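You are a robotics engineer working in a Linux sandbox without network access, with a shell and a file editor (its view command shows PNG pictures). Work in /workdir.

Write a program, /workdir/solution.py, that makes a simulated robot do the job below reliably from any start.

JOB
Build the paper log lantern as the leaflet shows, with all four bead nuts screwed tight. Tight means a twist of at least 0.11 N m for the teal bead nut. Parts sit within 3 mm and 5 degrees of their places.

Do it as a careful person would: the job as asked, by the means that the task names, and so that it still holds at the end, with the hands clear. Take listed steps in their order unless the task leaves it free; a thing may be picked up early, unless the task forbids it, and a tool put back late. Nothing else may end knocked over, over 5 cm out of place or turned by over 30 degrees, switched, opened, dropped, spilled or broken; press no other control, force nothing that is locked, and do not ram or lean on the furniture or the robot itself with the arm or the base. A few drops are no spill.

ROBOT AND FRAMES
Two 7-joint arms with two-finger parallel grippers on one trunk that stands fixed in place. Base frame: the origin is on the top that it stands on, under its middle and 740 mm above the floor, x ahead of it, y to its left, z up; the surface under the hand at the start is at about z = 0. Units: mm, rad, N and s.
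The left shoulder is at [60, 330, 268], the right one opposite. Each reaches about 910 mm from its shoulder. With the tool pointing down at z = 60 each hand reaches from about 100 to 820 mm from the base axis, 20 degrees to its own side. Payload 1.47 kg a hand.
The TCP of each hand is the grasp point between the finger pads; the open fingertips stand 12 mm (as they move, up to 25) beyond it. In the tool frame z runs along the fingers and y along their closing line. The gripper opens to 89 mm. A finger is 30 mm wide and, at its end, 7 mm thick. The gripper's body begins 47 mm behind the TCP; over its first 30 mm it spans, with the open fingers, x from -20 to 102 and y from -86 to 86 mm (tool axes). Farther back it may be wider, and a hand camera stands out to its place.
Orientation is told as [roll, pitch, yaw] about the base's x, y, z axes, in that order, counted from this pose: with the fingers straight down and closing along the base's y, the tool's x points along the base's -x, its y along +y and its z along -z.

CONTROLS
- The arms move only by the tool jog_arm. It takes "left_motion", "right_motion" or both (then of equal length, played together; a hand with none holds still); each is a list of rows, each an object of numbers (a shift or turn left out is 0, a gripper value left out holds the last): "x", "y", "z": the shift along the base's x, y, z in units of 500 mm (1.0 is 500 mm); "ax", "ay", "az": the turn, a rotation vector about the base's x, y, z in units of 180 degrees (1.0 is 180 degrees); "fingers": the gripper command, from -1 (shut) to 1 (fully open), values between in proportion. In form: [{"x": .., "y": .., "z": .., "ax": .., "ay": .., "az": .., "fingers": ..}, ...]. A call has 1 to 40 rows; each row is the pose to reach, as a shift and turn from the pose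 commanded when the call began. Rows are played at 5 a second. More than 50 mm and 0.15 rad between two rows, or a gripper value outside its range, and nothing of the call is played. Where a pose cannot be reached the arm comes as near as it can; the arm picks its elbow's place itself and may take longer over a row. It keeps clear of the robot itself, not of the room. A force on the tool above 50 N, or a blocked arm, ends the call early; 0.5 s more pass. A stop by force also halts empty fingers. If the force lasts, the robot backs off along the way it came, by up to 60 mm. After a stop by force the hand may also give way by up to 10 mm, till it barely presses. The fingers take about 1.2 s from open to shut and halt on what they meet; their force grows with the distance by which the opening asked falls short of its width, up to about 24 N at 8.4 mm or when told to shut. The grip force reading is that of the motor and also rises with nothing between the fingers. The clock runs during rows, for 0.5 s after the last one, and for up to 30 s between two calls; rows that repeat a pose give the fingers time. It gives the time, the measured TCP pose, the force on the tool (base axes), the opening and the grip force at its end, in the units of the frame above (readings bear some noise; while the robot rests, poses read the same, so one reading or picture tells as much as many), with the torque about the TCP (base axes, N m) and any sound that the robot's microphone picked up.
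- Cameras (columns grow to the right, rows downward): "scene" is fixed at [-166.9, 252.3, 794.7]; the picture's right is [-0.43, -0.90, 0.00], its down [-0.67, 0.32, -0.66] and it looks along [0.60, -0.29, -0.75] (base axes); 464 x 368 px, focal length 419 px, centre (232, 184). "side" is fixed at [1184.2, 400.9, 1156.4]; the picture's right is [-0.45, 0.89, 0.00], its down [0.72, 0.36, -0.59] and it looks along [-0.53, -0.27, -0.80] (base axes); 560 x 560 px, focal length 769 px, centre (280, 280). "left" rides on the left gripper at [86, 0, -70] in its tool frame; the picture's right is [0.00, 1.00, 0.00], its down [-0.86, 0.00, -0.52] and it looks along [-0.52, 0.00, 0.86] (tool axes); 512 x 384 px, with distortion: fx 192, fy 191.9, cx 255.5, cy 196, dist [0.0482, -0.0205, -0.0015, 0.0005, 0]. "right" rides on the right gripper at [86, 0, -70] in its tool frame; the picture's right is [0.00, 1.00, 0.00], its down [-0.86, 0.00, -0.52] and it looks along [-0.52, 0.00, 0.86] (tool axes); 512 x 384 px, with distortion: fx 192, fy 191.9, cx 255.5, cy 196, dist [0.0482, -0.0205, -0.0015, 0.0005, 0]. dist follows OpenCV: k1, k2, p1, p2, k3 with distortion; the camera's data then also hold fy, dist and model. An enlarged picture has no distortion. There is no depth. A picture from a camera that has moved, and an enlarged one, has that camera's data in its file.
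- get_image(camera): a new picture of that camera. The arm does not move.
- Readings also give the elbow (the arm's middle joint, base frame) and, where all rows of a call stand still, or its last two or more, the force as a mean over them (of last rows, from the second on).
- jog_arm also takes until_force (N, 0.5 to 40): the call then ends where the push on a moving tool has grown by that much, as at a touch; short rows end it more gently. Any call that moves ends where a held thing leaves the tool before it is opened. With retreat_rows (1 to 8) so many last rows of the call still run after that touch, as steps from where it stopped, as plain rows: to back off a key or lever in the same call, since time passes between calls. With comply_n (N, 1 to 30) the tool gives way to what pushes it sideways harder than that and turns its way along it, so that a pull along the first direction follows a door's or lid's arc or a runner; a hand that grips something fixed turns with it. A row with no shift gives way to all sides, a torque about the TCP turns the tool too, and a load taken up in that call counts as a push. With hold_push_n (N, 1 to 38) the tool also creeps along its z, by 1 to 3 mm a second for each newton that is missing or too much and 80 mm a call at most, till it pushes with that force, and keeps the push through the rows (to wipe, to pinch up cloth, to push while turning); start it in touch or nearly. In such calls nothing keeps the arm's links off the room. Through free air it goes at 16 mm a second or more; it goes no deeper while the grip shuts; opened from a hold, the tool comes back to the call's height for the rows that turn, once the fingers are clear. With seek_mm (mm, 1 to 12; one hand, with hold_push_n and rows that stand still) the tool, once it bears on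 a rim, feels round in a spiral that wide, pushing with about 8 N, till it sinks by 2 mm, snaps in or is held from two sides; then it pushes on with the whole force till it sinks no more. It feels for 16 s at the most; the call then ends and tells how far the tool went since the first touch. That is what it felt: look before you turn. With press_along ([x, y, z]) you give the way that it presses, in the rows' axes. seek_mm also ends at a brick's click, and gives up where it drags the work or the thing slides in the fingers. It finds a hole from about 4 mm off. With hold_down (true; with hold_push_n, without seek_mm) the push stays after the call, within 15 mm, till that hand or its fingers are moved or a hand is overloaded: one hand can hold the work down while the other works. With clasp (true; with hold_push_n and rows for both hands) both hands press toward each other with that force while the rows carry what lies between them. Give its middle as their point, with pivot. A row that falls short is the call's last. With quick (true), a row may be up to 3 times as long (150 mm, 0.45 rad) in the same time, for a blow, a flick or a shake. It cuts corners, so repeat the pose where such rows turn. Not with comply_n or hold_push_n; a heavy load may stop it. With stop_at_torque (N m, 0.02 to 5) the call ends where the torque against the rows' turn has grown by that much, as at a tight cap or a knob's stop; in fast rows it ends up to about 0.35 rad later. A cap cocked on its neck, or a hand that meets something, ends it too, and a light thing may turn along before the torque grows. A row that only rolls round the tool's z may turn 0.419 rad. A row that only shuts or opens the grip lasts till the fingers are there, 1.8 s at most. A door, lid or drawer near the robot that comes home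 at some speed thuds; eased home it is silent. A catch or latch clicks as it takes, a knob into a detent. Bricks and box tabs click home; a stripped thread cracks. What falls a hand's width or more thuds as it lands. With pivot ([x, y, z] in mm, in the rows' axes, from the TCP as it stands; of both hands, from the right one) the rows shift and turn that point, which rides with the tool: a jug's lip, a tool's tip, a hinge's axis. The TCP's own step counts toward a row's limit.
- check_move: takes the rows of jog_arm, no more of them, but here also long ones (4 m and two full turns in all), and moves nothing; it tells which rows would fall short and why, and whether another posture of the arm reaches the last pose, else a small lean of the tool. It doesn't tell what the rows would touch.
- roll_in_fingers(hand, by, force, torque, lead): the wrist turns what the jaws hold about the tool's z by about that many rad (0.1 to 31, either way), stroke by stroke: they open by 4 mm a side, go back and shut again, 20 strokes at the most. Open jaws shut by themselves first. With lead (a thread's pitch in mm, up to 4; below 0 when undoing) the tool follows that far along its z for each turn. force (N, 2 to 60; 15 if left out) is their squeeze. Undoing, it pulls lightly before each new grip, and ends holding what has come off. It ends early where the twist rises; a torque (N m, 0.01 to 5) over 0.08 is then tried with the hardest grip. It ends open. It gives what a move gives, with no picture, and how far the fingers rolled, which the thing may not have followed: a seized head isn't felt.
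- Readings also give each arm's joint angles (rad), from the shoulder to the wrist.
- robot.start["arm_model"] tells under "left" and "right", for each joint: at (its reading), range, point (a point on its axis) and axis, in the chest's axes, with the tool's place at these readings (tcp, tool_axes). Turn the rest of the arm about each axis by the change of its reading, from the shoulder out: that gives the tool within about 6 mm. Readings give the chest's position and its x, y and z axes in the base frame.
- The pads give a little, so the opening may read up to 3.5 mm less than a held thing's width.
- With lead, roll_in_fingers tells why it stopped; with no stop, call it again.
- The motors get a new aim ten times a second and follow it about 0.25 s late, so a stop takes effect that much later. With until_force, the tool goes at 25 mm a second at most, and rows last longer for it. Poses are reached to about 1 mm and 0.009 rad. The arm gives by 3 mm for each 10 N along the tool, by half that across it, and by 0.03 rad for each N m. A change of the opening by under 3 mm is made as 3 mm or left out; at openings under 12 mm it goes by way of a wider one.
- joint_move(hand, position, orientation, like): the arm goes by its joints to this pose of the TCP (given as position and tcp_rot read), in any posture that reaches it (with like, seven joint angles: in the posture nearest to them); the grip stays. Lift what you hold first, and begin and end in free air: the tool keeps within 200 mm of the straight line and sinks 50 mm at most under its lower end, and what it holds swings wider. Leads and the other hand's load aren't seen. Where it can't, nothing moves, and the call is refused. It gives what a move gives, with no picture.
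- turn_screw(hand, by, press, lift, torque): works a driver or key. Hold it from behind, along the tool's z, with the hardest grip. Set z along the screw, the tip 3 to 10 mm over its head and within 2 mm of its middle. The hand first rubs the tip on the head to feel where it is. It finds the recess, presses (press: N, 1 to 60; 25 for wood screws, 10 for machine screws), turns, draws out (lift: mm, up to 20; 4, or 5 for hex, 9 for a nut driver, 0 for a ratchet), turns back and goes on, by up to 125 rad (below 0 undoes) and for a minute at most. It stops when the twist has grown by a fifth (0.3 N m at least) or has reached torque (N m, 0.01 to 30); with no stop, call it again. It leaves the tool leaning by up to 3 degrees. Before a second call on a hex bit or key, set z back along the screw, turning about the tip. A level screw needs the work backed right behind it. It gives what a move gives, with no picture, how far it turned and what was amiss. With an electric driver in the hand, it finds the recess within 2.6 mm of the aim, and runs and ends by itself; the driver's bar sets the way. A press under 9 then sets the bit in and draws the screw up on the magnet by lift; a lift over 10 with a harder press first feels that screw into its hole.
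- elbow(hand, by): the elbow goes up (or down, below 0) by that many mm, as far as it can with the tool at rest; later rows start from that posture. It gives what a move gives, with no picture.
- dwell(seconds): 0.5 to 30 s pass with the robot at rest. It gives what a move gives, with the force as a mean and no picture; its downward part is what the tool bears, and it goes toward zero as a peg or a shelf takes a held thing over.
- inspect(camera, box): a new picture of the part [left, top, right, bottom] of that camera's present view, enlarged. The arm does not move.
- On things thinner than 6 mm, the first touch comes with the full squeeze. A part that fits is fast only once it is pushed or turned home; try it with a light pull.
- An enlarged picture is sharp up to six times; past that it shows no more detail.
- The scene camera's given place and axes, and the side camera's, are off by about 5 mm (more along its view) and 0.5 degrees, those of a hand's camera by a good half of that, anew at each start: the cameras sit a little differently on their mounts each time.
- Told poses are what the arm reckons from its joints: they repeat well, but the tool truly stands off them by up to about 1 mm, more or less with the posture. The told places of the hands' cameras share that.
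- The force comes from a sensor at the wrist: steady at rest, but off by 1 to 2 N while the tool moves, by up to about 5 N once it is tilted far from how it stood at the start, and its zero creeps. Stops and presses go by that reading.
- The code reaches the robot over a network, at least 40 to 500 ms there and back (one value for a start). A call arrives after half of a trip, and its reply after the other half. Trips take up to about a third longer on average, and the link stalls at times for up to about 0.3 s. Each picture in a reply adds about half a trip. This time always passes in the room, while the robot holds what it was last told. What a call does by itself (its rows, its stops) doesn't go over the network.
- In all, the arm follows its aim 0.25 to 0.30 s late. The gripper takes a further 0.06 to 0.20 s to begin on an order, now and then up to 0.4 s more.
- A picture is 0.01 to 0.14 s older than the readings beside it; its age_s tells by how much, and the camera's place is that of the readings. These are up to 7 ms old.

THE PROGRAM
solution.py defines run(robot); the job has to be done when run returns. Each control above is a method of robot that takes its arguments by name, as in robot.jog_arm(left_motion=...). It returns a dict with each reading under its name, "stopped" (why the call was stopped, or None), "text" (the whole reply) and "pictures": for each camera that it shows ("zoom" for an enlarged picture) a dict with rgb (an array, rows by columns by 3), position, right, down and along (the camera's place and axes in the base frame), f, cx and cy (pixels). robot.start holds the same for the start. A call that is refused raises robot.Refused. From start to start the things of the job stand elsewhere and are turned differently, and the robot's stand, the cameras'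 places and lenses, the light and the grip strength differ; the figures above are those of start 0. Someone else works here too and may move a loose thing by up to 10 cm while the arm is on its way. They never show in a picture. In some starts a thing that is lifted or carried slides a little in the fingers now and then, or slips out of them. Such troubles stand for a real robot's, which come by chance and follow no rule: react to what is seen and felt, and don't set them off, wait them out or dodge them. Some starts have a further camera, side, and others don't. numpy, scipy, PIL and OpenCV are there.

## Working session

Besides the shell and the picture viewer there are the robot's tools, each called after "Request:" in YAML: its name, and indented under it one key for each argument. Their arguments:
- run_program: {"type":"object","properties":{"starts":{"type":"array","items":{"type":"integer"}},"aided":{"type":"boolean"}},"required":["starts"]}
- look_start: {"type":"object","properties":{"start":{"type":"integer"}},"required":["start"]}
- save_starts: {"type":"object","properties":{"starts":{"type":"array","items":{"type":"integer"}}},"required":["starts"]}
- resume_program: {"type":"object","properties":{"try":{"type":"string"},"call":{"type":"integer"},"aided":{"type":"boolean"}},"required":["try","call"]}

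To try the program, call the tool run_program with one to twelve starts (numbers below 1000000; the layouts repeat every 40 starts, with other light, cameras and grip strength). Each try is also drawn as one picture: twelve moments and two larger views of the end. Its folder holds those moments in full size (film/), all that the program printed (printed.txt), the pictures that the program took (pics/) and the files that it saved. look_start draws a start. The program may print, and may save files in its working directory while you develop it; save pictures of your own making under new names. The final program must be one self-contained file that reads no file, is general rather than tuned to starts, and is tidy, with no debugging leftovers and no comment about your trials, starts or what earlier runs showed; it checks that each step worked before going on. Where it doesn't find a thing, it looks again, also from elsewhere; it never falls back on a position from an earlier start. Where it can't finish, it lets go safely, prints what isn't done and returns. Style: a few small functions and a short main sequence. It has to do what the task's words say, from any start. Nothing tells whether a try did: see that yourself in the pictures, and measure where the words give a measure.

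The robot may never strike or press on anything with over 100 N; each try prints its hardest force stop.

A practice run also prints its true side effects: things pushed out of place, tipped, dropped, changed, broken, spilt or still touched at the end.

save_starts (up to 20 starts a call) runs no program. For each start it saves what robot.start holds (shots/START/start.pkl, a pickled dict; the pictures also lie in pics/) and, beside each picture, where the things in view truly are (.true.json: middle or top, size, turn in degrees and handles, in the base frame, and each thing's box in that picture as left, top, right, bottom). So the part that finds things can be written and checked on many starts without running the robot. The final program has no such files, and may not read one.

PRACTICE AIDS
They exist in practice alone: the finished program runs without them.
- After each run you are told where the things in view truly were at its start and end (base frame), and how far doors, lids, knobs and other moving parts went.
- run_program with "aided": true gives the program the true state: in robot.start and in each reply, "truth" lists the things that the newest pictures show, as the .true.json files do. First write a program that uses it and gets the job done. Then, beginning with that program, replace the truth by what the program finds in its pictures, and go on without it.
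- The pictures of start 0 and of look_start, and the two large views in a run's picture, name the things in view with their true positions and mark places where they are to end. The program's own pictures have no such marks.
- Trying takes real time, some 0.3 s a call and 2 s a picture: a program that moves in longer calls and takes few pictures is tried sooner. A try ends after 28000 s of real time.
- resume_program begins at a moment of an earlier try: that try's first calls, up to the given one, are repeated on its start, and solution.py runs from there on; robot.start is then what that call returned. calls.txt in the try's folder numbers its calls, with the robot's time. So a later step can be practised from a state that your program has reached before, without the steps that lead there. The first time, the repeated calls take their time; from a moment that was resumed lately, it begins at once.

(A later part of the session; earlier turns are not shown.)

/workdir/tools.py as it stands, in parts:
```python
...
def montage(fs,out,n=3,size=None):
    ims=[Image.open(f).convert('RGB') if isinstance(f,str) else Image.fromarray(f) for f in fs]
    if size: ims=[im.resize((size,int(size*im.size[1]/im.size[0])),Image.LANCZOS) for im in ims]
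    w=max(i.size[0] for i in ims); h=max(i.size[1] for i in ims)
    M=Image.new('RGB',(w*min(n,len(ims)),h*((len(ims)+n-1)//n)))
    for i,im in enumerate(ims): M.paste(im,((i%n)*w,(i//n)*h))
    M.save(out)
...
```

Request:
run_program:
  starts: [212,213,214,215,216,217,218,219,220,221,222,223]

```text
start 212: the program ran to its end; ended at 1106 s after 699 calls; force stops 0; side effects: none; picture: runs/047_start212/film.png
truly, at the start (base frame, mm): lantern base middle [407.0, 153.0, 48.0], turned -40.0 degrees; battery tea light middle [305.0, -6.0, 18.0], turned 3.0 degrees; red card shade middle [552.0, -160.0, 30.0], turned -89.0 degrees; gold paper log middle [698.0, 161.0, 8.0], turned -58.0 degrees; gold paper log middle [694.0, -206.0, 8.0], turned -132.0 degrees; brown paper log middle [109.0, -46.0, 8.0], turned -74.0 degrees; brown paper log middle [252.0, 110.0, 8.0], turned -96.0 degrees; gold paper log middle [554.0, 104.0, 8.0], turned 118.0 degrees; gold paper log middle [681.0, 23.0, 8.0], turned -169.0 degrees; brown paper log middle [225.0, -126.0, 8.0], turned 41.0 degrees; brown paper log middle [169.0, 69.0, 8.0], turned -82.0 degrees; lantern top frame middle [440.0, -110.0, 30.0], turned 3.0 degrees; teal bead nut middle [559.0, -50.0, 11.0], turned 150.0 degrees; teal bead nut middle [511.0, 0.0, 11.0], turned -27.0 degrees; teal bead nut middle [408.0, -221.0, 11.0], turned 87.0 degrees; teal bead nut middle [329.0, -85.0, 11.0], turned 177.0 degrees
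truly, at the end (base frame, mm): lantern base middle [404.0, 157.0, 48.0], turned -49.0 degrees; red card shade middle [405.0, 157.0, 44.0], turned -63.0 degrees; gold paper log middle [369.0, 126.0, 54.0], turned -49.0 degrees; gold paper log middle [440.0, 188.0, 22.0], turned -49.0 degrees; brown paper log middle [373.0, 193.0, 70.0], turned 41.0 degrees; brown paper log middle [374.0, 193.0, 38.0], turned -138.0 degrees; gold paper log middle [369.0, 127.0, 22.0], turned 131.0 degrees; gold paper log middle [439.0, 188.0, 54.0], turned 131.0 degrees; brown paper log middle [434.0, 122.0, 70.0], turned 41.0 degrees; brown paper log middle [435.0, 121.0, 38.0], turned -139.0 degrees; lantern top frame middle [403.0, 157.0, 108.0], turned -49.0 degrees; teal bead nut middle [338.0, 162.0, 95.0], turned -111.0 degrees; teal bead nut middle [409.0, 223.0, 95.0], turned -41.0 degrees; teal bead nut middle [400.0, 91.0, 95.0], turned 116.0 degrees; teal bead nut middle [471.0, 152.0, 95.0], turned -180.0 degrees; leaflet middle [407.0, -362.0, 133.0], turned -178.0 degrees
trouble: the fingers did not shut on the gold log
trouble: the hand did not get to its place (stopped in row 6 (left hand): the held thing left the tool; the commanded pose is now the measured one)
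the lantern is built

start 213: the program ran to its end; ended at 1170 s after 717 calls; force stops 0; side effects: none; picture: runs/047_start213/film.png
truly, at the start (base frame, mm): lantern base middle [384.0, 100.0, 48.0], turned -83.0 degrees; battery tea light middle [529.0, -180.0, 18.0], turned 15.0 degrees; red card shade middle [183.0, -90.0, 30.0], turned -20.0 degrees; gold paper log middle [517.0, 112.0, 8.0], turned -80.0 degrees; gold paper log middle [580.0, 73.0, 8.0], turned -75.0 degrees; brown paper log middle [175.0, -196.0, 8.0], turned -11.0 degrees; brown paper log middle [268.0, -60.0, 8.0], turned -102.0 degrees; gold paper log middle [668.0, -58.0, 8.0], turned -171.0 degrees; gold paper log middle [736.0, 176.0, 8.0], turned -87.0 degrees; brown paper log middle [417.0, -8.0, 8.0], turned 173.0 degrees; brown paper log middle [213.0, 116.0, 8.0], turned -68.0 degrees; lantern top frame middle [396.0, -147.0, 30.0], turned 47.0 degrees; teal bead nut middle [623.0, -204.0, 11.0], turned -13.0 degrees; teal bead nut middle [708.0, 40.0, 11.0], turned 97.0 degrees; teal bead nut middle [51.0, 88.0, 11.0], turned -92.0 degrees; teal bead nut middle [121.0, 147.0, 11.0], turned 89.0 degrees
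truly, at the end (base frame, mm): lantern base middle [371.0, 99.0, 48.0], turned -96.0 degrees; red card shade middle [372.0, 99.0, 44.0], turned 34.0 degrees; gold paper log middle [418.0, 94.0, 22.0], turned -97.0 degrees; gold paper log middle [325.0, 104.0, 22.0], turned -96.0 degrees; brown paper log middle [376.0, 145.0, 38.0], turned -6.0 degrees; brown paper log middle [365.0, 52.0, 38.0], turned 174.0 degrees; gold paper log middle [417.0, 94.0, 54.0], turned -96.0 degrees; gold paper log middle [324.0, 104.0, 54.0], turned -97.0 degrees; brown paper log middle [376.0, 146.0, 70.0], turned 174.0 degrees; brown paper log middle [366.0, 52.0, 70.0], turned 174.0 degrees; lantern top frame middle [370.0, 99.0, 108.0], turned 84.0 degrees; teal bead nut middle [330.0, 150.0, 95.0], turned 10.0 degrees; teal bead nut middle [423.0, 140.0, 95.0], turned 79.0 degrees; teal bead nut middle [319.0, 57.0, 95.0], turned -23.0 degrees; teal bead nut middle [413.0, 47.0, 95.0], turned 26.0 degrees; leaflet middle [446.0, -366.0, 133.0], turned -180.0 degrees
trouble: the hand did not get to its place (stopped in row 9 (left hand): the force on the tool changed by as much as was asked; the commanded pose now lies on the row's line, as far along as the tool got)
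trouble: the brown log is gone from its place
the lantern is built

start 214: the program ran to its end; ended at 1317 s after 792 calls; force stops 0; side effects: none; picture: runs/047_start214/film.png
truly, at the start (base frame, mm): lantern base middle [519.0, 106.0, 48.0], turned 89.0 degrees; battery tea light middle [322.0, -192.0, 18.0], turned 70.0 degrees; red card shade middle [105.0, -17.0, 30.0], turned -168.0 degrees; gold paper log middle [857.0, 54.0, 8.0], turned -101.0 degrees; gold paper log middle [632.0, -28.0, 8.0], turned -100.0 degrees; brown paper log middle [368.0, 165.0, 8.0], turned -140.0 degrees; brown paper log middle [356.0, 14.0, 8.0], turned -114.0 degrees; gold paper log middle [752.0, -102.0, 8.0], turned -29.0 degrees; gold paper log middle [751.0, 115.0, 8.0], turned -124.0 degrees; brown paper log middle [232.0, 34.0, 8.0], turned -73.0 degrees; brown paper log middle [75.0, -136.0, 8.0], turned -154.0 degrees; lantern top frame middle [459.0, -164.0, 30.0], turned -92.0 degrees; teal bead nut middle [612.0, -160.0, 11.0], turned -157.0 degrees; teal bead nut middle [515.0, -66.0, 11.0], turned 20.0 degrees; teal bead nut middle [253.0, -80.0, 11.0], turned -130.0 degrees; teal bead nut middle [88.0, 70.0, 11.0], turned -45.0 degrees
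truly, at the end (base frame, mm): lantern base middle [522.0, 117.0, 48.0], turned 79.0 degrees; battery tea light middle [523.0, 117.0, 32.0], turned 72.0 degrees; red card shade middle [523.0, 117.0, 44.0], turned -134.0 degrees; gold paper log middle [568.0, 107.0, 54.0], turned -101.0 degrees; gold paper log middle [477.0, 125.0, 22.0], turned -101.0 degrees; brown paper log middle [531.0, 163.0, 38.0], turned 169.0 degrees; brown paper log middle [513.0, 70.0, 38.0], turned 169.0 degrees; gold paper log middle [476.0, 126.0, 54.0], turned 79.0 degrees; gold paper log middle [568.0, 108.0, 22.0], turned -101.0 degrees; brown paper log middle [513.0, 70.0, 70.0], turned -11.0 degrees; brown paper log middle [531.0, 162.0, 70.0], turned 168.0 degrees; lantern top frame middle [522.0, 116.0, 108.0], turned -101.0 degrees; teal bead nut middle [467.0, 80.0, 95.0], turned -75.0 degrees; teal bead nut middle [485.0, 172.0, 95.0], turned 129.0 degrees; teal bead nut middle [559.0, 61.0, 95.0], turned -90.0 degrees; teal bead nut middle [577.0, 154.0, 95.0], turned -33.0 degrees
trouble: the tea light is out of this hand's reach
trouble: the fingers did not shut on the tea light
the lantern is built

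start 215: the program ran to its end; ended at 1483 s after 742 calls; force stops 0; side effects: none; picture: runs/047_start215/film.png
truly, at the start (base frame, mm): lantern base middle [413.0, 94.0, 48.0], turned -158.0 degrees; battery tea light middle [767.0, -127.0, 18.0], turned -86.0 degrees; red card shade middle [597.0, -90.0, 30.0], turned 114.0 degrees; gold paper log middle [554.0, 108.0, 8.0], turned -76.0 degrees; gold paper log middle [654.0, 63.0, 8.0], turned 112.0 degrees; brown paper log middle [224.0, -158.0, 8.0], turned -108.0 degrees; brown paper log middle [287.0, 12.0, 8.0], turned -76.0 degrees; gold paper log middle [722.0, -45.0, 8.0], turned 18.0 degrees; gold paper log middle [755.0, 88.0, 8.0], turned -64.0 degrees; brown paper log middle [203.0, 5.0, 8.0], turned -96.0 degrees; brown paper log middle [107.0, -143.0, 8.0], turned 75.0 degrees; lantern top frame middle [455.0, -145.0, 30.0], turned 8.0 degrees; teal bead nut middle [683.0, -220.0, 11.0], turned -53.0 degrees; teal bead nut middle [629.0, -215.0, 11.0], turned -60.0 degrees; teal bead nut middle [137.0, 120.0, 11.0], turned -115.0 degrees; teal bead nut middle [329.0, -106.0, 11.0], turned 151.0 degrees
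truly, at the end (base frame, mm): lantern base middle [409.0, 89.0, 48.0], turned -165.0 degrees; battery tea light middle [410.0, 89.0, 32.0], turned -40.0 degrees; red card shade middle [410.0, 90.0, 44.0], turned 129.0 degrees; gold paper log middle [397.0, 134.0, 22.0], turned 15.0 degrees; gold paper log middle [422.0, 44.0, 22.0], turned 15.0 degrees; brown paper log middle [363.0, 77.0, 38.0], turned -75.0 degrees; brown paper log middle [455.0, 102.0, 38.0], turned -75.0 degrees; gold paper log middle [421.0, 43.0, 54.0], turned 15.0 degrees; gold paper log middle [397.0, 135.0, 54.0], turned -165.0 degrees; brown paper log middle [364.0, 77.0, 70.0], turned -75.0 degrees; brown paper log middle [455.0, 102.0, 70.0], turned 105.0 degrees; lantern top frame middle [409.0, 90.0, 108.0], turned 15.0 degrees; teal bead nut middle [467.0, 56.0, 95.0], turned -76.0 degrees; teal bead nut middle [352.0, 123.0, 95.0], turned -43.0 degrees; teal bead nut middle [376.0, 32.0, 95.0], turned -107.0 degrees; teal bead nut middle [442.0, 147.0, 95.0], turned 170.0 degrees
trouble: the shade is not where it was seen
the lantern is built

start 216: the program ran to its end; ended at 1253 s after 746 calls; force stops 0; side effects: none; picture: runs/047_start216/film.png
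truly, at the start (base frame, mm): lantern base middle [447.0, 117.0, 48.0], turned 16.0 degrees; battery tea light middle [825.0, 4.0, 18.0], turned -8.0 degrees; red card shade middle [583.0, -146.0, 30.0], turned 172.0 degrees; gold paper log middle [574.0, 86.0, 8.0], turned -103.0 degrees; gold paper log middle [693.0, -31.0, 8.0], turned 126.0 degrees; brown paper log middle [324.0, -48.0, 8.0], turned -85.0 degrees; brown paper log middle [293.0, 121.0, 8.0], turned -74.0 degrees; gold paper log middle [585.0, 250.0, 8.0], turned -105.0 degrees; gold paper log middle [687.0, 129.0, 8.0], turned 86.0 degrees; brown paper log middle [133.0, 143.0, 8.0], turned 173.0 degrees; brown paper log middle [100.0, -118.0, 8.0], turned -110.0 degrees; lantern top frame middle [447.0, -100.0, 30.0], turned -149.0 degrees; teal bead nut middle [724.0, -161.0, 11.0], turned 51.0 degrees; teal bead nut middle [666.0, -128.0, 11.0], turned 130.0 degrees; teal bead nut middle [195.0, -44.0, 11.0], turned -108.0 degrees; teal bead nut middle [249.0, -43.0, 11.0], turned -51.0 degrees
truly, at the end (base frame, mm): lantern base middle [462.0, 131.0, 48.0], turned 1.0 degrees; battery tea light middle [462.0, 132.0, 32.0], turned 101.0 degrees; red card shade middle [462.0, 132.0, 44.0], turned -171.0 degrees; gold paper log middle [461.0, 179.0, 54.0], turned -178.0 degrees; gold paper log middle [462.0, 85.0, 54.0], turned -179.0 degrees; brown paper log middle [415.0, 130.0, 38.0], turned -89.0 degrees; brown paper log middle [509.0, 132.0, 38.0], turned -89.0 degrees; gold paper log middle [463.0, 85.0, 22.0], turned -179.0 degrees; gold paper log middle [461.0, 178.0, 22.0], turned 1.0 degrees; brown paper log middle [509.0, 133.0, 70.0], turned 92.0 degrees; brown paper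 log middle [415.0, 130.0, 70.0], turned -89.0 degrees; lantern top frame middle [462.0, 132.0, 108.0], turned -179.0 degrees; teal bead nut middle [416.0, 83.0, 95.0], turned 31.0 degrees; teal bead nut middle [508.0, 179.0, 95.0], turned -140.0 degrees; teal bead nut middle [510.0, 85.0, 95.0], turned -7.0 degrees; teal bead nut middle [414.0, 177.0, 95.0], turned -93.0 degrees
trouble: the tea light is not where it was seen
trouble: the gold log is out of this hand's reach
trouble: the base is not where it was seen
the lantern is built

start 217: the program ran to its end; ended at 1418 s after 711 calls; force stops 0; side effects: none; picture: runs/047_start217/film.png
truly, at the start (base frame, mm): lantern base middle [457.0, 126.0, 48.0], turned -108.0 degrees; battery tea light middle [682.0, 46.0, 18.0], turned 81.0 degrees; red card shade middle [76.0, -161.0, 30.0], turned -114.0 degrees; gold paper log middle [466.0, -14.0, 8.0], turned 160.0 degrees; gold paper log middle [561.0, -154.0, 8.0], turned 94.0 degrees; brown paper log middle [343.0, 51.0, 8.0], turned -86.0 degrees; brown paper log middle [261.0, 143.0, 8.0], turned 54.0 degrees; gold paper log middle [710.0, -183.0, 8.0], turned 171.0 degrees; gold paper log middle [791.0, 84.0, 8.0], turned 30.0 degrees; brown paper log middle [231.0, -193.0, 8.0], turned 1.0 degrees; brown paper log middle [229.0, -57.0, 8.0], turned -115.0 degrees; lantern top frame middle [438.0, -151.0, 30.0], turned -108.0 degrees; teal bead nut middle [640.0, -27.0, 11.0], turned 48.0 degrees; teal bead nut middle [577.0, -13.0, 11.0], turned -1.0 degrees; teal bead nut middle [106.0, 32.0, 11.0], turned -70.0 degrees; teal bead nut middle [214.0, 41.0, 11.0], turned 62.0 degrees
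truly, at the end (base frame, mm): lantern base middle [451.0, 131.0, 48.0], turned -120.0 degrees; battery tea light middle [450.0, 131.0, 32.0], turned 66.0 degrees; red card shade middle [451.0, 131.0, 44.0], turned -84.0 degrees; gold paper log middle [410.0, 154.0, 22.0], turned -120.0 degrees; gold paper log middle [491.0, 107.0, 22.0], turned 60.0 degrees; brown paper log middle [474.0, 172.0, 38.0], turned -30.0 degrees; brown paper log middle [474.0, 172.0, 70.0], turned -30.0 degrees; gold paper log middle [410.0, 154.0, 54.0], turned -120.0 degrees; gold paper log middle [491.0, 108.0, 54.0], turned 60.0 degrees; brown paper log middle [427.0, 91.0, 38.0], turned -30.0 degrees; brown paper log middle [426.0, 91.0, 70.0], turned -30.0 degrees; lantern top frame middle [450.0, 131.0, 108.0], turned -120.0 degrees; teal bead nut middle [468.0, 67.0, 95.0], turned 43.0 degrees; teal bead nut middle [433.0, 196.0, 95.0], turned 125.0 degrees; teal bead nut middle [515.0, 149.0, 95.0], turned -48.0 degrees; teal bead nut middle [386.0, 114.0, 95.0], turned 14.0 degrees
trouble: the brown log is out of this hand's reach
the lantern is built

start 218: the program ran to its end; ended at 1911 s after 882 calls; force stops 0; side effects: none; picture: runs/047_start218/film.png
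truly, at the start (base frame, mm): lantern base middle [259.0, 238.0, 48.0], turned -134.0 degrees; battery tea light middle [426.0, 260.0, 18.0], turned 119.0 degrees; red card shade middle [301.0, -2.0, 30.0], turned 27.0 degrees; gold paper log middle [325.0, 391.0, 8.0], turned -157.0 degrees; gold paper log middle [595.0, 405.0, 8.0], turned 140.0 degrees; brown paper log middle [151.0, 182.0, 8.0], turned -52.0 degrees; brown paper log middle [95.0, 154.0, 8.0], turned -38.0 degrees; gold paper log middle [490.0, 379.0, 8.0], turned 79.0 degrees; gold paper log middle [331.0, 570.0, 8.0], turned 93.0 degrees; brown paper log middle [96.0, 38.0, 8.0], turned -50.0 degrees; brown paper log middle [92.0, -105.0, 8.0], turned 100.0 degrees; lantern top frame middle [378.0, 117.0, 30.0], turned -135.0 degrees; teal bead nut middle [395.0, 343.0, 11.0], turned -92.0 degrees; teal bead nut middle [476.0, 233.0, 11.0], turned -67.0 degrees; teal bead nut middle [20.0, 119.0, 11.0], turned -20.0 degrees; teal bead nut middle [266.0, 73.0, 11.0], turned -142.0 degrees
truly, at the end (base frame, mm): lantern base middle [477.0, 589.0, 48.0], turned -98.0 degrees; battery tea light middle [477.0, 589.0, 32.0], turned 158.0 degrees; red card shade middle [478.0, 589.0, 44.0], turned 111.0 degrees; gold paper log middle [523.0, 583.0, 54.0], turned -98.0 degrees; gold paper log middle [430.0, 596.0, 22.0], turned 81.0 degrees; brown paper log middle [470.0, 543.0, 70.0], turned -8.0 degrees; brown paper log middle [484.0, 636.0, 38.0], turned -8.0 degrees; gold paper log middle [430.0, 596.0, 54.0], turned 82.0 degrees; gold paper log middle [524.0, 582.0, 22.0], turned 82.0 degrees; brown paper log middle [484.0, 636.0, 70.0], turned 172.0 degrees; brown paper log middle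 [470.0, 543.0, 38.0], turned 172.0 degrees; lantern top frame middle [477.0, 589.0, 108.0], turned -98.0 degrees; teal bead nut middle [437.0, 642.0, 95.0], turned 0.0 degrees; teal bead nut middle [424.0, 549.0, 95.0], turned 41.0 degrees; teal bead nut middle [530.0, 629.0, 95.0], turned 169.0 degrees; teal bead nut middle [517.0, 536.0, 95.0], turned -95.0 degrees
trouble: the arm did not get to its place (stopped (left hand): the held thing left the tool; the commanded pose is now the measured one)
trouble: the bead nut lies otherwise than it seemed
trouble: the bead nut lies otherwise than it seemed
trouble: the arm did not get to its place (stopped (left hand): the held thing left the tool; the commanded pose is now the measured one)
the lantern is built

start 219: the program ran to its end; ended at 1419 s after 729 calls; force stops 0; side effects: none; picture: runs/047_start219/film.png
truly, at the start (base frame, mm): lantern base middle [453.0, 126.0, 48.0], turned 179.0 degrees; battery tea light middle [577.0, -128.0, 18.0], turned 10.0 degrees; red card shade middle [334.0, -171.0, 30.0], turned 46.0 degrees; gold paper log middle [532.0, -46.0, 8.0], turned 6.0 degrees; gold paper log middle [799.0, 12.0, 8.0], turned -17.0 degrees; brown paper log middle [332.0, 9.0, 8.0], turned -92.0 degrees; brown paper log middle [286.0, 34.0, 8.0], turned -84.0 degrees; gold paper log middle [670.0, -108.0, 8.0], turned 114.0 degrees; gold paper log middle [594.0, 86.0, 8.0], turned -131.0 degrees; brown paper log middle [182.0, -28.0, 8.0], turned -49.0 degrees; brown paper log middle [217.0, 214.0, 8.0], turned 27.0 degrees; lantern top frame middle [457.0, -151.0, 30.0], turned -178.0 degrees; teal bead nut middle [687.0, 4.0, 11.0], turned -40.0 degrees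; teal bead nut middle [676.0, 205.0, 11.0], turned 15.0 degrees; teal bead nut middle [90.0, 77.0, 11.0], turned -146.0 degrees; teal bead nut middle [317.0, -94.0, 11.0], turned 92.0 degrees
truly, at the end (base frame, mm): lantern base middle [464.0, 143.0, 48.0], turned 163.0 degrees; battery tea light middle [464.0, 143.0, 32.0], turned 23.0 degrees; red card shade middle [465.0, 143.0, 44.0], turned 74.0 degrees; gold paper log middle [478.0, 189.0, 22.0], turned -17.0 degrees; gold paper log middle [451.0, 98.0, 54.0], turned -17.0 degrees; brown paper log middle [420.0, 157.0, 70.0], turned -107.0 degrees; brown paper log middle [509.0, 129.0, 38.0], turned -106.0 degrees; gold paper log middle [477.0, 188.0, 54.0], turned 164.0 degrees; gold paper log middle [451.0, 98.0, 22.0], turned 164.0 degrees; brown paper log middle [419.0, 156.0, 38.0], turned -106.0 degrees; brown paper log middle [509.0, 130.0, 70.0], turned -106.0 degrees; lantern top frame middle [465.0, 144.0, 108.0], turned 163.0 degrees; teal bead nut middle [496.0, 85.0, 95.0], turned -67.0 degrees; teal bead nut middle [432.0, 202.0, 95.0], turned 41.0 degrees; teal bead nut middle [522.0, 175.0, 95.0], turned -93.0 degrees; teal bead nut middle [406.0, 111.0, 95.0], turned 37.0 degrees
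trouble: the base is not where it was seen
the lantern is built

start 220: the program ran to its end; ended at 1212 s after 721 calls; force stops 0; side effects: none; picture: runs/047_start220/film.png
truly, at the start (base frame, mm): lantern base middle [442.0, 115.0, 48.0], turned -178.0 degrees; battery tea light middle [810.0, -100.0, 18.0], turned -78.0 degrees; red card shade middle [292.0, -39.0, 30.0], turned -80.0 degrees; gold paper log middle [591.0, -91.0, 8.0], turned 65.0 degrees; gold paper log middle [596.0, 38.0, 8.0], turned -12.0 degrees; brown paper log middle [318.0, 120.0, 8.0], turned 119.0 degrees; brown paper log middle [217.0, -192.0, 8.0], turned -1.0 degrees; gold paper log middle [758.0, -139.0, 8.0], turned 91.0 degrees; gold paper log middle [810.0, 97.0, 8.0], turned -174.0 degrees; brown paper log middle [128.0, -47.0, 8.0], turned -94.0 degrees; brown paper log middle [168.0, 29.0, 8.0], turned -91.0 degrees; lantern top frame middle [450.0, -135.0, 30.0], turned 180.0 degrees; teal bead nut middle [712.0, -26.0, 11.0], turned 79.0 degrees; teal bead nut middle [688.0, -108.0, 11.0], turned 110.0 degrees; teal bead nut middle [499.0, -27.0, 11.0], turned 149.0 degrees; teal bead nut middle [284.0, -138.0, 11.0], turned -40.0 degrees
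truly, at the end (base frame, mm): lantern base middle [436.0, 108.0, 48.0], turned -177.0 degrees; battery tea light middle [436.0, 109.0, 32.0], turned -61.0 degrees; red card shade middle [437.0, 109.0, 44.0], turned -78.0 degrees; gold paper log middle [438.0, 62.0, 22.0], turned -178.0 degrees; gold paper log middle [435.0, 155.0, 22.0], turned 3.0 degrees; brown paper log middle [483.0, 110.0, 38.0], turned 93.0 degrees; brown paper log middle [484.0, 110.0, 70.0], turned 93.0 degrees; gold paper log middle [434.0, 156.0, 54.0], turned -177.0 degrees; gold paper log middle [438.0, 62.0, 54.0], turned -177.0 degrees; brown paper log middle [390.0, 107.0, 70.0], turned -87.0 degrees; brown paper log middle [390.0, 107.0, 38.0], turned -87.0 degrees; lantern top frame middle [437.0, 109.0, 108.0], turned -177.0 degrees; teal bead nut middle [485.0, 64.0, 95.0], turned 108.0 degrees; teal bead nut middle [387.0, 153.0, 95.0], turned -173.0 degrees; teal bead nut middle [392.0, 59.0, 95.0], turned 140.0 degrees; teal bead nut middle [481.0, 158.0, 95.0], turned 4.0 degrees
the lantern is built

start 221: the program ran to its end; ended at 1409 s after 784 calls; force stops 0; side effects: none; picture: runs/047_start221/film.png
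truly, at the start (base frame, mm): lantern base middle [230.0, 272.0, 48.0], turned -133.0 degrees; battery tea light middle [546.0, 249.0, 18.0], turned -21.0 degrees; red card shade middle [255.0, 58.0, 30.0], turned 48.0 degrees; gold paper log middle [676.0, 291.0, 8.0], turned -118.0 degrees; gold paper log middle [356.0, 356.0, 8.0], turned -44.0 degrees; brown paper log middle [166.0, 135.0, 8.0], turned 117.0 degrees; brown paper log middle [248.0, -158.0, 8.0], turned 157.0 degrees; gold paper log middle [483.0, 239.0, 8.0], turned 135.0 degrees; gold paper log middle [462.0, 539.0, 8.0], turned 167.0 degrees; brown paper log middle [141.0, 15.0, 8.0], turned -42.0 degrees; brown paper log middle [86.0, -80.0, 8.0], turned -89.0 degrees; lantern top frame middle [407.0, 104.0, 30.0], turned 134.0 degrees; teal bead nut middle [386.0, 235.0, 11.0], turned 136.0 degrees; teal bead nut middle [328.0, -24.0, 11.0], turned 51.0 degrees; teal bead nut middle [48.0, 146.0, 11.0], turned 123.0 degrees; teal bead nut middle [136.0, -173.0, 11.0], turned -51.0 degrees
truly, at the end (base frame, mm): lantern base middle [576.0, 416.0, 48.0], turned -129.0 degrees; battery tea light middle [576.0, 415.0, 32.0], turned -15.0 degrees; red card shade middle [576.0, 415.0, 44.0], turned 99.0 degrees; gold paper log middle [540.0, 445.0, 22.0], turned -129.0 degrees; gold paper log middle [613.0, 387.0, 54.0], turned -129.0 degrees; brown paper log middle [546.0, 380.0, 70.0], turned 141.0 degrees; brown paper log middle [548.0, 379.0, 38.0], turned -39.0 degrees; gold paper log middle [539.0, 445.0, 54.0], turned -129.0 degrees; gold paper log middle [612.0, 386.0, 22.0], turned 51.0 degrees; brown paper log middle [606.0, 453.0, 38.0], turned -39.0 degrees; brown paper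 log middle [605.0, 452.0, 70.0], turned -39.0 degrees; lantern top frame middle [576.0, 417.0, 108.0], turned -129.0 degrees; teal bead nut middle [583.0, 350.0, 95.0], turned 128.0 degrees; teal bead nut middle [569.0, 482.0, 95.0], turned 104.0 degrees; teal bead nut middle [642.0, 423.0, 95.0], turned -91.0 degrees; teal bead nut middle [510.0, 409.0, 95.0], turned 24.0 degrees
trouble: the fingers did not shut on the gold log
the lantern is built

start 222: the program ran to its end; ended at 1172 s after 704 calls; force stops 0; side effects: none; picture: runs/047_start222/film.png
truly, at the start (base frame, mm): lantern base middle [468.0, 46.0, 48.0], turned 85.0 degrees; battery tea light middle [714.0, -118.0, 18.0], turned -98.0 degrees; red card shade middle [235.0, 51.0, 30.0], turned 91.0 degrees; gold paper log middle [578.0, 17.0, 8.0], turned -90.0 degrees; gold paper log middle [628.0, 18.0, 8.0], turned -90.0 degrees; brown paper log middle [184.0, 167.0, 8.0], turned -127.0 degrees; brown paper log middle [334.0, 132.0, 8.0], turned 57.0 degrees; gold paper log middle [690.0, 82.0, 8.0], turned -95.0 degrees; gold paper log middle [797.0, 133.0, 8.0], turned -129.0 degrees; brown paper log middle [273.0, -115.0, 8.0], turned 162.0 degrees; brown paper log middle [81.0, -15.0, 8.0], turned 81.0 degrees; lantern top frame middle [436.0, -143.0, 30.0], turned 164.0 degrees; teal bead nut middle [546.0, -109.0, 11.0], turned 96.0 degrees; teal bead nut middle [782.0, 22.0, 11.0], turned 128.0 degrees; teal bead nut middle [158.0, -95.0, 11.0], turned -3.0 degrees; teal bead nut middle [160.0, 23.0, 11.0], turned 156.0 degrees
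truly, at the end (base frame, mm): lantern base middle [466.0, 49.0, 48.0], turned 79.0 degrees; red card shade middle [466.0, 49.0, 44.0], turned 65.0 degrees; gold paper log middle [512.0, 39.0, 22.0], turned -101.0 degrees; gold paper log middle [420.0, 58.0, 22.0], turned -101.0 degrees; brown paper log middle [457.0, 3.0, 38.0], turned 169.0 degrees; brown paper log middle [475.0, 95.0, 38.0], turned -11.0 degrees; gold paper log middle [420.0, 58.0, 54.0], turned -101.0 degrees; gold paper log middle [512.0, 40.0, 54.0], turned -101.0 degrees; brown paper log middle [457.0, 3.0, 70.0], turned 169.0 degrees; brown paper log middle [475.0, 95.0, 70.0], turned -11.0 degrees; lantern top frame middle [466.0, 50.0, 108.0], turned -101.0 degrees; teal bead nut middle [503.0, -6.0, 95.0], turned 89.0 degrees; teal bead nut middle [521.0, 86.0, 95.0], turned 166.0 degrees; teal bead nut middle [411.0, 12.0, 95.0], turned 64.0 degrees; teal bead nut middle [429.0, 104.0, 95.0], turned 117.0 degrees; leaflet middle [495.0, -353.0, 133.0], turned -179.0 degrees
the lantern is built

start 223: the program ran to its end; ended at 1245 s after 732 calls; force stops 0; side effects: none; picture: runs/047_start223/film.png
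truly, at the start (base frame, mm): lantern base middle [226.0, 263.0, 48.0], turned -89.0 degrees; battery tea light middle [335.0, 428.0, 18.0], turned -52.0 degrees; red card shade middle [516.0, -40.0, 30.0], turned 106.0 degrees; gold paper log middle [180.0, 405.0, 8.0], turned -36.0 degrees; gold paper log middle [443.0, 355.0, 8.0], turned -5.0 degrees; brown paper log middle [287.0, 150.0, 8.0], turned 8.0 degrees; brown paper log middle [275.0, 91.0, 8.0], turned 1.0 degrees; gold paper log middle [459.0, 611.0, 8.0], turned -167.0 degrees; gold paper log middle [251.0, 542.0, 8.0], turned 109.0 degrees; brown paper log middle [120.0, 162.0, 8.0], turned 88.0 degrees; brown paper log middle [374.0, 31.0, 8.0], turned 82.0 degrees; lantern top frame middle [444.0, 252.0, 30.0], turned -94.0 degrees; teal bead nut middle [444.0, 410.0, 11.0], turned 15.0 degrees; teal bead nut middle [450.0, 478.0, 11.0], turned 23.0 degrees; teal bead nut middle [339.0, -156.0, 11.0], turned -168.0 degrees; teal bead nut middle [340.0, -90.0, 11.0], turned 44.0 degrees
truly, at the end (base frame, mm): lantern base middle [235.0, -13.0, 48.0], turned -124.0 degrees; battery tea light middle [235.0, -13.0, 32.0], turned -115.0 degrees; red card shade middle [235.0, -12.0, 44.0], turned 72.0 degrees; gold paper log middle [274.0, -39.0, 54.0], turned 56.0 degrees; gold paper log middle [274.0, -39.0, 22.0], turned -124.0 degrees; brown paper log middle [209.0, -51.0, 70.0], turned -34.0 degrees; brown paper log middle [261.0, 26.0, 38.0], turned 146.0 degrees; gold paper log middle [196.0, 13.0, 22.0], turned 56.0 degrees; gold paper log middle [196.0, 13.0, 54.0], turned 56.0 degrees; brown paper log middle [261.0, 26.0, 70.0], turned 146.0 degrees; brown paper log middle [209.0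, -53.0, 38.0], turned -34.0 degrees; lantern top frame middle [235.0, -13.0, 108.0], turned -124.0 degrees; teal bead nut middle [222.0, 52.0, 95.0], turned 29.0 degrees; teal bead nut middle [248.0, -78.0, 95.0], turned -119.0 degrees; teal bead nut middle [170.0, -26.0, 95.0], turned 155.0 degrees; teal bead nut middle [300.0, 0.0, 95.0], turned 51.0 degrees
trouble: the fingers did not shut on the gold log
the lantern is built
```

```bash
cd /workdir && md5sum solution.py final_B.py && wc -l solution.py && ls runs | tail -15 && ls runs/047_start212 runs/047_start212/film && ls runs/047_start212/pics | tail -12 && cat runs/047_start212/printed.txt | tail -30
```

```text
72542e94630ac211bdb0505fb053ed01  solution.py
72542e94630ac211bdb0505fb053ed01  final_B.py
1661 solution.py
046_start3000
046_start3012
046_start3031
047_start212
047_start213
047_start214
047_start215
047_start216
047_start217
047_start218
047_start219
047_start220
047_start221
047_start222
047_start223
runs/047_start212:
calls.txt
film
film.png
pics
printed.txt
solution.py

runs/047_start212/film:
00_0s.png
01_34s.png
02_82s.png
03_137s.png
04_192s.png
05_270s.png
06_375s.png
07_518s.png
08_663s.png
09_818s.png
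10_956s.png
11_1106s.png
669_right.json
669_right.png
672_zoom.json
672_zoom.png
679_zoom.json
679_zoom.png
680_zoom.json
680_zoom.png
752_zoom.json
752_zoom.png
753_zoom.json
753_zoom.png
trouble: the fingers did not shut on the gold log
trouble: the hand did not get to its place (stopped in row 6 (left hand): the held thing left the tool; the commanded pose is now the measured one)
the lantern is built
```

```bash
cd /workdir && cat tools.py | head -60; sed -n 1,120p solution.py
```

```text
import pickle, json, glob, numpy as np
def load(i):
    s=pickle.load(open(f'/workdir/shots/{i}/start.pkl','rb'))
    th={}
    for f in glob.glob(f'/workdir/shots/{i}/pics/*.true.json'):
        for t in json.load(open(f))['things']:
            if t['name'] in KIND: th[(t['name'],tuple(t['centre']))]=t
    return s,list(th.values())
import cv2
def project(p,P):
    P=np.asarray(P,float); d=P-p['position']
    x=d@p['right']; y=d@p['down']; z=d@p['along']
    z=np.where(z>1,z,np.nan)
    x=x/z;y=y/z
    if 'dist' in p:
        k1,k2,p1,p2,k3=p['dist']; r2=x*x+y*y
        k=1+k1*r2+k2*r2*r2+k3*r2**3
        k=np.where(r2<3.2,k,np.nan)
        x,y=x*k+2*p1*x*y+p2*(r2+2*x*x), y*k+p1*(r2+2*y*y)+2*p2*x*y
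    return np.stack([p['f']*x+p['cx'],p.get('fy',p['f'])*y+p['cy']],-1)
def topdown(p,z=0,x0=-200,x1=1000,y0=-750,y1=750,res=3):
    X,Y=np.meshgrid(np.arange(x1,x0,-res),np.arange(y1,y0,-res),indexing='ij')
    uv=project(p,np.stack([X,Y,0*X+z],-1)).astype(np.float32)
    uv=np.nan_to_num(uv,nan=-10)
    return cv2.remap(p['rgb'],uv[...,0]-.5,uv[...,1]-.5,cv2.INTER_LINEAR)
from PIL import Image
def loadpic(f):
    p={k:(np.array(v) if isinstance(v,list) else v) for k,v in json.load(open(f[:-4]+'.json')).items()}
    p['rgb']=np.array(Image.open(f).convert('RGB')); return p
def ray(p,uv):
    uv=np.asarray(uv,float)
    x=(uv[...,0]-p['cx'])/p['f']; y=(uv[...,1]-p['cy'])/p.get('fy',p['f'])
    if 'dist' in p:
        q=cv2.undistortPoints(np.stack([x,y],-1).reshape(-1,1,2),np.eye(3),np.array(p['dist'],float)).reshape(uv.shape); x,y=q[...,0],q[...,1]
    return x[...,None]*p['right']+y[...,None]*p['down']+p['along']
def onplane(p,uv,z=0):
    d=ray(p,uv); return p['position']+d*((z-p['position'][2])/d[...,2])[...,None]
def montage(fs,out,n=3,size=None):
    ims=[Image.open(f).convert('RGB') if isinstance(f,str) else Image.fromarray(f) for f in fs]
    if size: ims=[im.resize((size,int(size*im.size[1]/im.size[0])),Image.LANCZOS) for im in ims]
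    w=max(i.size[0] for i in ims); h=max(i.size[1] for i in ims)
    M=Image.new('RGB',(w*min(n,len(ims)),h*((len(ims)+n-1)//n)))
    for i,im in enumerate(ims): M.paste(im,((i%n)*w,(i//n)*h))
    M.save(out)
def grid_on(p,O,a,b,ra,rb,res=.25,step=10):
    A,B=np.meshgrid(np.arange(ra[0],ra[1],res),np.arange(rb[0],rb[1],res))
    uv=np.nan_to_num(project(p,O+A[...,None]*a+B[...,None]*b),nan=-9).astype(np.float32)
    im=cv2.remap(p['rgb'],uv[...,0]-.5,uv[...,1]-.5,cv2.INTER_LINEAR)
    im=(255*(im/255.)**.6).astype(np.uint8)
    for t in range(int(np.ceil(ra[0]/step))*step,ra[1],step):
        u=int((t-ra[0])/res); im[:,u]=im[:,u]*.6+np.array([100,0,0]); cv2.putText(im,str(t),(u+1,10),0,.3,(0,0,255))
    for t in range(int(np.ceil(rb[0]/step))*step,rb[1],step):
        u=int((t-rb[0])/res); im[u]=im[u]*.6+np.array([100,0,0]); cv2.putText(im,str(t),(0,u-1),0,.3,(0,0,255))
    return im
KIND={"lantern base":"base","battery tea light":"light","red card shade":"shade","gold paper log":"gold","brown paper log":"brown","lantern top frame":"frame","teal bead nut":"nut"}
"""Builds the paper log lantern: tea light, shade, eight logs and the top frame on the base, and four nuts on its rods.

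Parts are spotted by colour and size, then measured by fitting their edges in enlarged pictures from the hand that takes
them. The base and the held part are measured in the same camera before each one is lowered by touch. Every step is
checked; after a trouble the hands are freed and the step begins anew.
"""
import cv2
import numpy as np
from scipy.ndimage import binary_fill_holes, percentile_filter
from scipy.optimize import least_squares
from scipy.spatial.distance import cdist
from scipy.spatial.transform import Rotation

# ---------------------------------------------------------------- poses (4 x 4, mm and rad)

DOWN = np.diag([-1.0, 1.0, -1.0, 1.0])      # the tool with its fingers straight down


def pose(position=(0, 0, 0), turn=(0, 0, 0)):
    T = np.eye(4)
    T[:3, :3], T[:3, 3] = Rotation.from_rotvec(turn).as_matrix(), position
    return T


def flat(x, y, z=0.0, yaw=0.0):
    return pose((x, y, z), (0, 0, yaw))


def shifted(T, x=0.0, y=0.0, z=0.0):
    return pose((x, y, z)) @ T


def apply(T, points):
    return points @ np.swapaxes(T[..., :3, :3], -1, -2) + T[..., None, :3, 3]


def yaw_of(T):
    return np.arctan2(T[1, 0], T[0, 0])


def tilt_of(T):
    return np.arccos(min(1.0, abs(T[2, 2])))


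def difference(A, B):
    """The shift and the turn, in base axes, that lead from pose A to pose B."""
    return B[:3, 3] - A[:3, 3], Rotation.from_matrix(B[:3, :3] @ A[:3, :3].T).as_rotvec()


def apart(A, B):
    return np.linalg.norm(A[:2, 3] - B[:2, 3])


def outside(a, b):
    """The signed distance from a corner, given the signed distances from its two sides."""
    return np.hypot(np.maximum(a, 0), np.maximum(b, 0)) + np.minimum(np.maximum(a, b), 0)


inv = np.linalg.inv


# ---------------------------------------------------------------- shapes, as convex point clouds

def ring(radius, z, x=0.0, y=0.0, n=24):
    a = np.arange(n) * 2 * np.pi / n
    return np.stack([x + radius * np.cos(a), y + radius * np.sin(a), np.full(n, float(z))], 1)


def lathe(profile, x=0.0, y=0.0, n=24):
    return np.vstack([ring(radius, z, x, y, n) for radius, z in profile])


def block(xs, ys, zs):
    return np.array([[x, y, z] for x in xs for y in ys for z in zs], float)


def bar(radius, xs, ys, zs):
    """A bar along x with rounded edges, whose middles run through ys and zs."""
    return (block(xs, ys, zs)[:, None] + ring(radius, 0, n=20)[:, [2, 0, 1]]).reshape(-1, 3)


PITCH = 47.0        # from the middle to a rod or a hole
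PLATE = 14.0        # thickness of the base
ROD_TOP = 95.0
LOG = 16.0          # height of a log
FRAME = 6.0         # thickness of the top frame
CORNERS = [(PITCH, PITCH), (-PITCH, -PITCH), (-PITCH, PITCH), (PITCH, -PITCH)]
LOG_BODY = np.vstack([bar(6.1, (-62.8, 62.8), (-2.8, 2.8), (6.1, 9.9)), bar(4.9, (-64, 64), (-2.8, 2.8), (6.1, 9.9))])
HANDLE = [bar(5.6, (-26, 26), [0], [52])] + [lathe([(5.6, FRAME), (5.6, 42)], x, n=12) for x in (-38, 38)]
RODS = [lathe([(2.6, PLATE), (2.6, ROD_TOP - 1.5), (1.8, ROD_TOP)], x, y, 16) for x, y in CORNERS]

SOLIDS = {
    "base": [np.vstack([block((-66, 66), (-66, 66), (0, PLATE - 1)), block((-65, 65), (-65, 65), [PLATE])])] + RODS,
    "frame": [block((-64, 64), (-64, 64), (0, FRAME))] + HANDLE,
    "shade": [lathe([(27, 0), (27, 59)], n=48)],
    "gold": [LOG_BODY],
    "brown": [LOG_BODY],
    "light": [lathe([(19, 0), (19, 15.7)]), lathe([(2.2, 16), (4.6, 22.7), (0.5, 35)], n=12)],
    "nut": [lathe([(12.6, 0), (12.6, 13), (11.7, 15), (9.9, 18), (6.5, 20.5), (2, 22)])],
}
HOLES = [ring(3.55, LOG - 0.4, x) for x in (-PITCH, PITCH)]
MARKS = {
    "base": [ring(23.6, PLATE + 3)],
    "frame": [ring(3.7, FRAME, x, y) for x, y in CORNERS] + [ring(22, FRAME)],
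    "shade": [ring(23.9, 59, n=48)],
    "gold": HOLES,
    "brown": HOLES,
    "light": [],
    "nut": [],
}
ROLLS = {"light": (1.57, 2.34), "shade": (1.57,), "nut": (1.57, 2.18)}     # how a round part can lie after a fall


def middle_of(kind):
    return (SOLIDS[kind][0].min(0) + SOLIDS[kind][0].max(0)) / 2


def lying(kind, roll):
    """The pose of a part that lies rolled about its x, with its middle over the origin."""
    T = pose(turn=(roll, 0, 0))
```

```bash
cd /workdir && python3 -c "
from tools import *
import glob
fs=[]
for k in range(212,224):
    z=sorted(glob.glob(f'runs/047_start{k}/pics/*_zoom.png'))
    fs.append(z[-1])
    print(k,z[-3:])
montage(fs,'/tmp/last047.png',4,400)
"; ls -la /tmp/last047.png
```

```text
212 ['runs/047_start212/pics/680_zoom.png', 'runs/047_start212/pics/752_zoom.png', 'runs/047_start212/pics/753_zoom.png']
213 ['runs/047_start213/pics/696_zoom.png', 'runs/047_start213/pics/771_zoom.png', 'runs/047_start213/pics/772_zoom.png']
214 ['runs/047_start214/pics/771_zoom.png', 'runs/047_start214/pics/845_zoom.png', 'runs/047_start214/pics/846_zoom.png']
215 ['runs/047_start215/pics/724_zoom.png', 'runs/047_start215/pics/800_zoom.png', 'runs/047_start215/pics/801_zoom.png']
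216 ['runs/047_start216/pics/782_zoom.png', 'runs/047_start216/pics/800_zoom.png', 'runs/047_start216/pics/801_zoom.png']
217 ['runs/047_start217/pics/696_zoom.png', 'runs/047_start217/pics/766_zoom.png', 'runs/047_start217/pics/767_zoom.png']
218 ['runs/047_start218/pics/870_zoom.png', 'runs/047_start218/pics/944_zoom.png', 'runs/047_start218/pics/945_zoom.png']
219 ['runs/047_start219/pics/764_zoom.png', 'runs/047_start219/pics/783_zoom.png', 'runs/047_start219/pics/784_zoom.png']
220 ['runs/047_start220/pics/702_zoom.png', 'runs/047_start220/pics/775_zoom.png', 'runs/047_start220/pics/776_zoom.png']
221 ['runs/047_start221/pics/768_zoom.png', 'runs/047_start221/pics/841_zoom.png', 'runs/047_start221/pics/842_zoom.png']
222 ['runs/047_start222/pics/687_zoom.png', 'runs/047_start222/pics/757_zoom.png', 'runs/047_start222/pics/758_zoom.png']
223 ['runs/047_start223/pics/717_zoom.png', 'runs/047_start223/pics/785_zoom.png', 'runs/047_start223/pics/786_zoom.png']
-rw-r--r-- 1 agent agent 1675972 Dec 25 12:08 /tmp/last047.png
```

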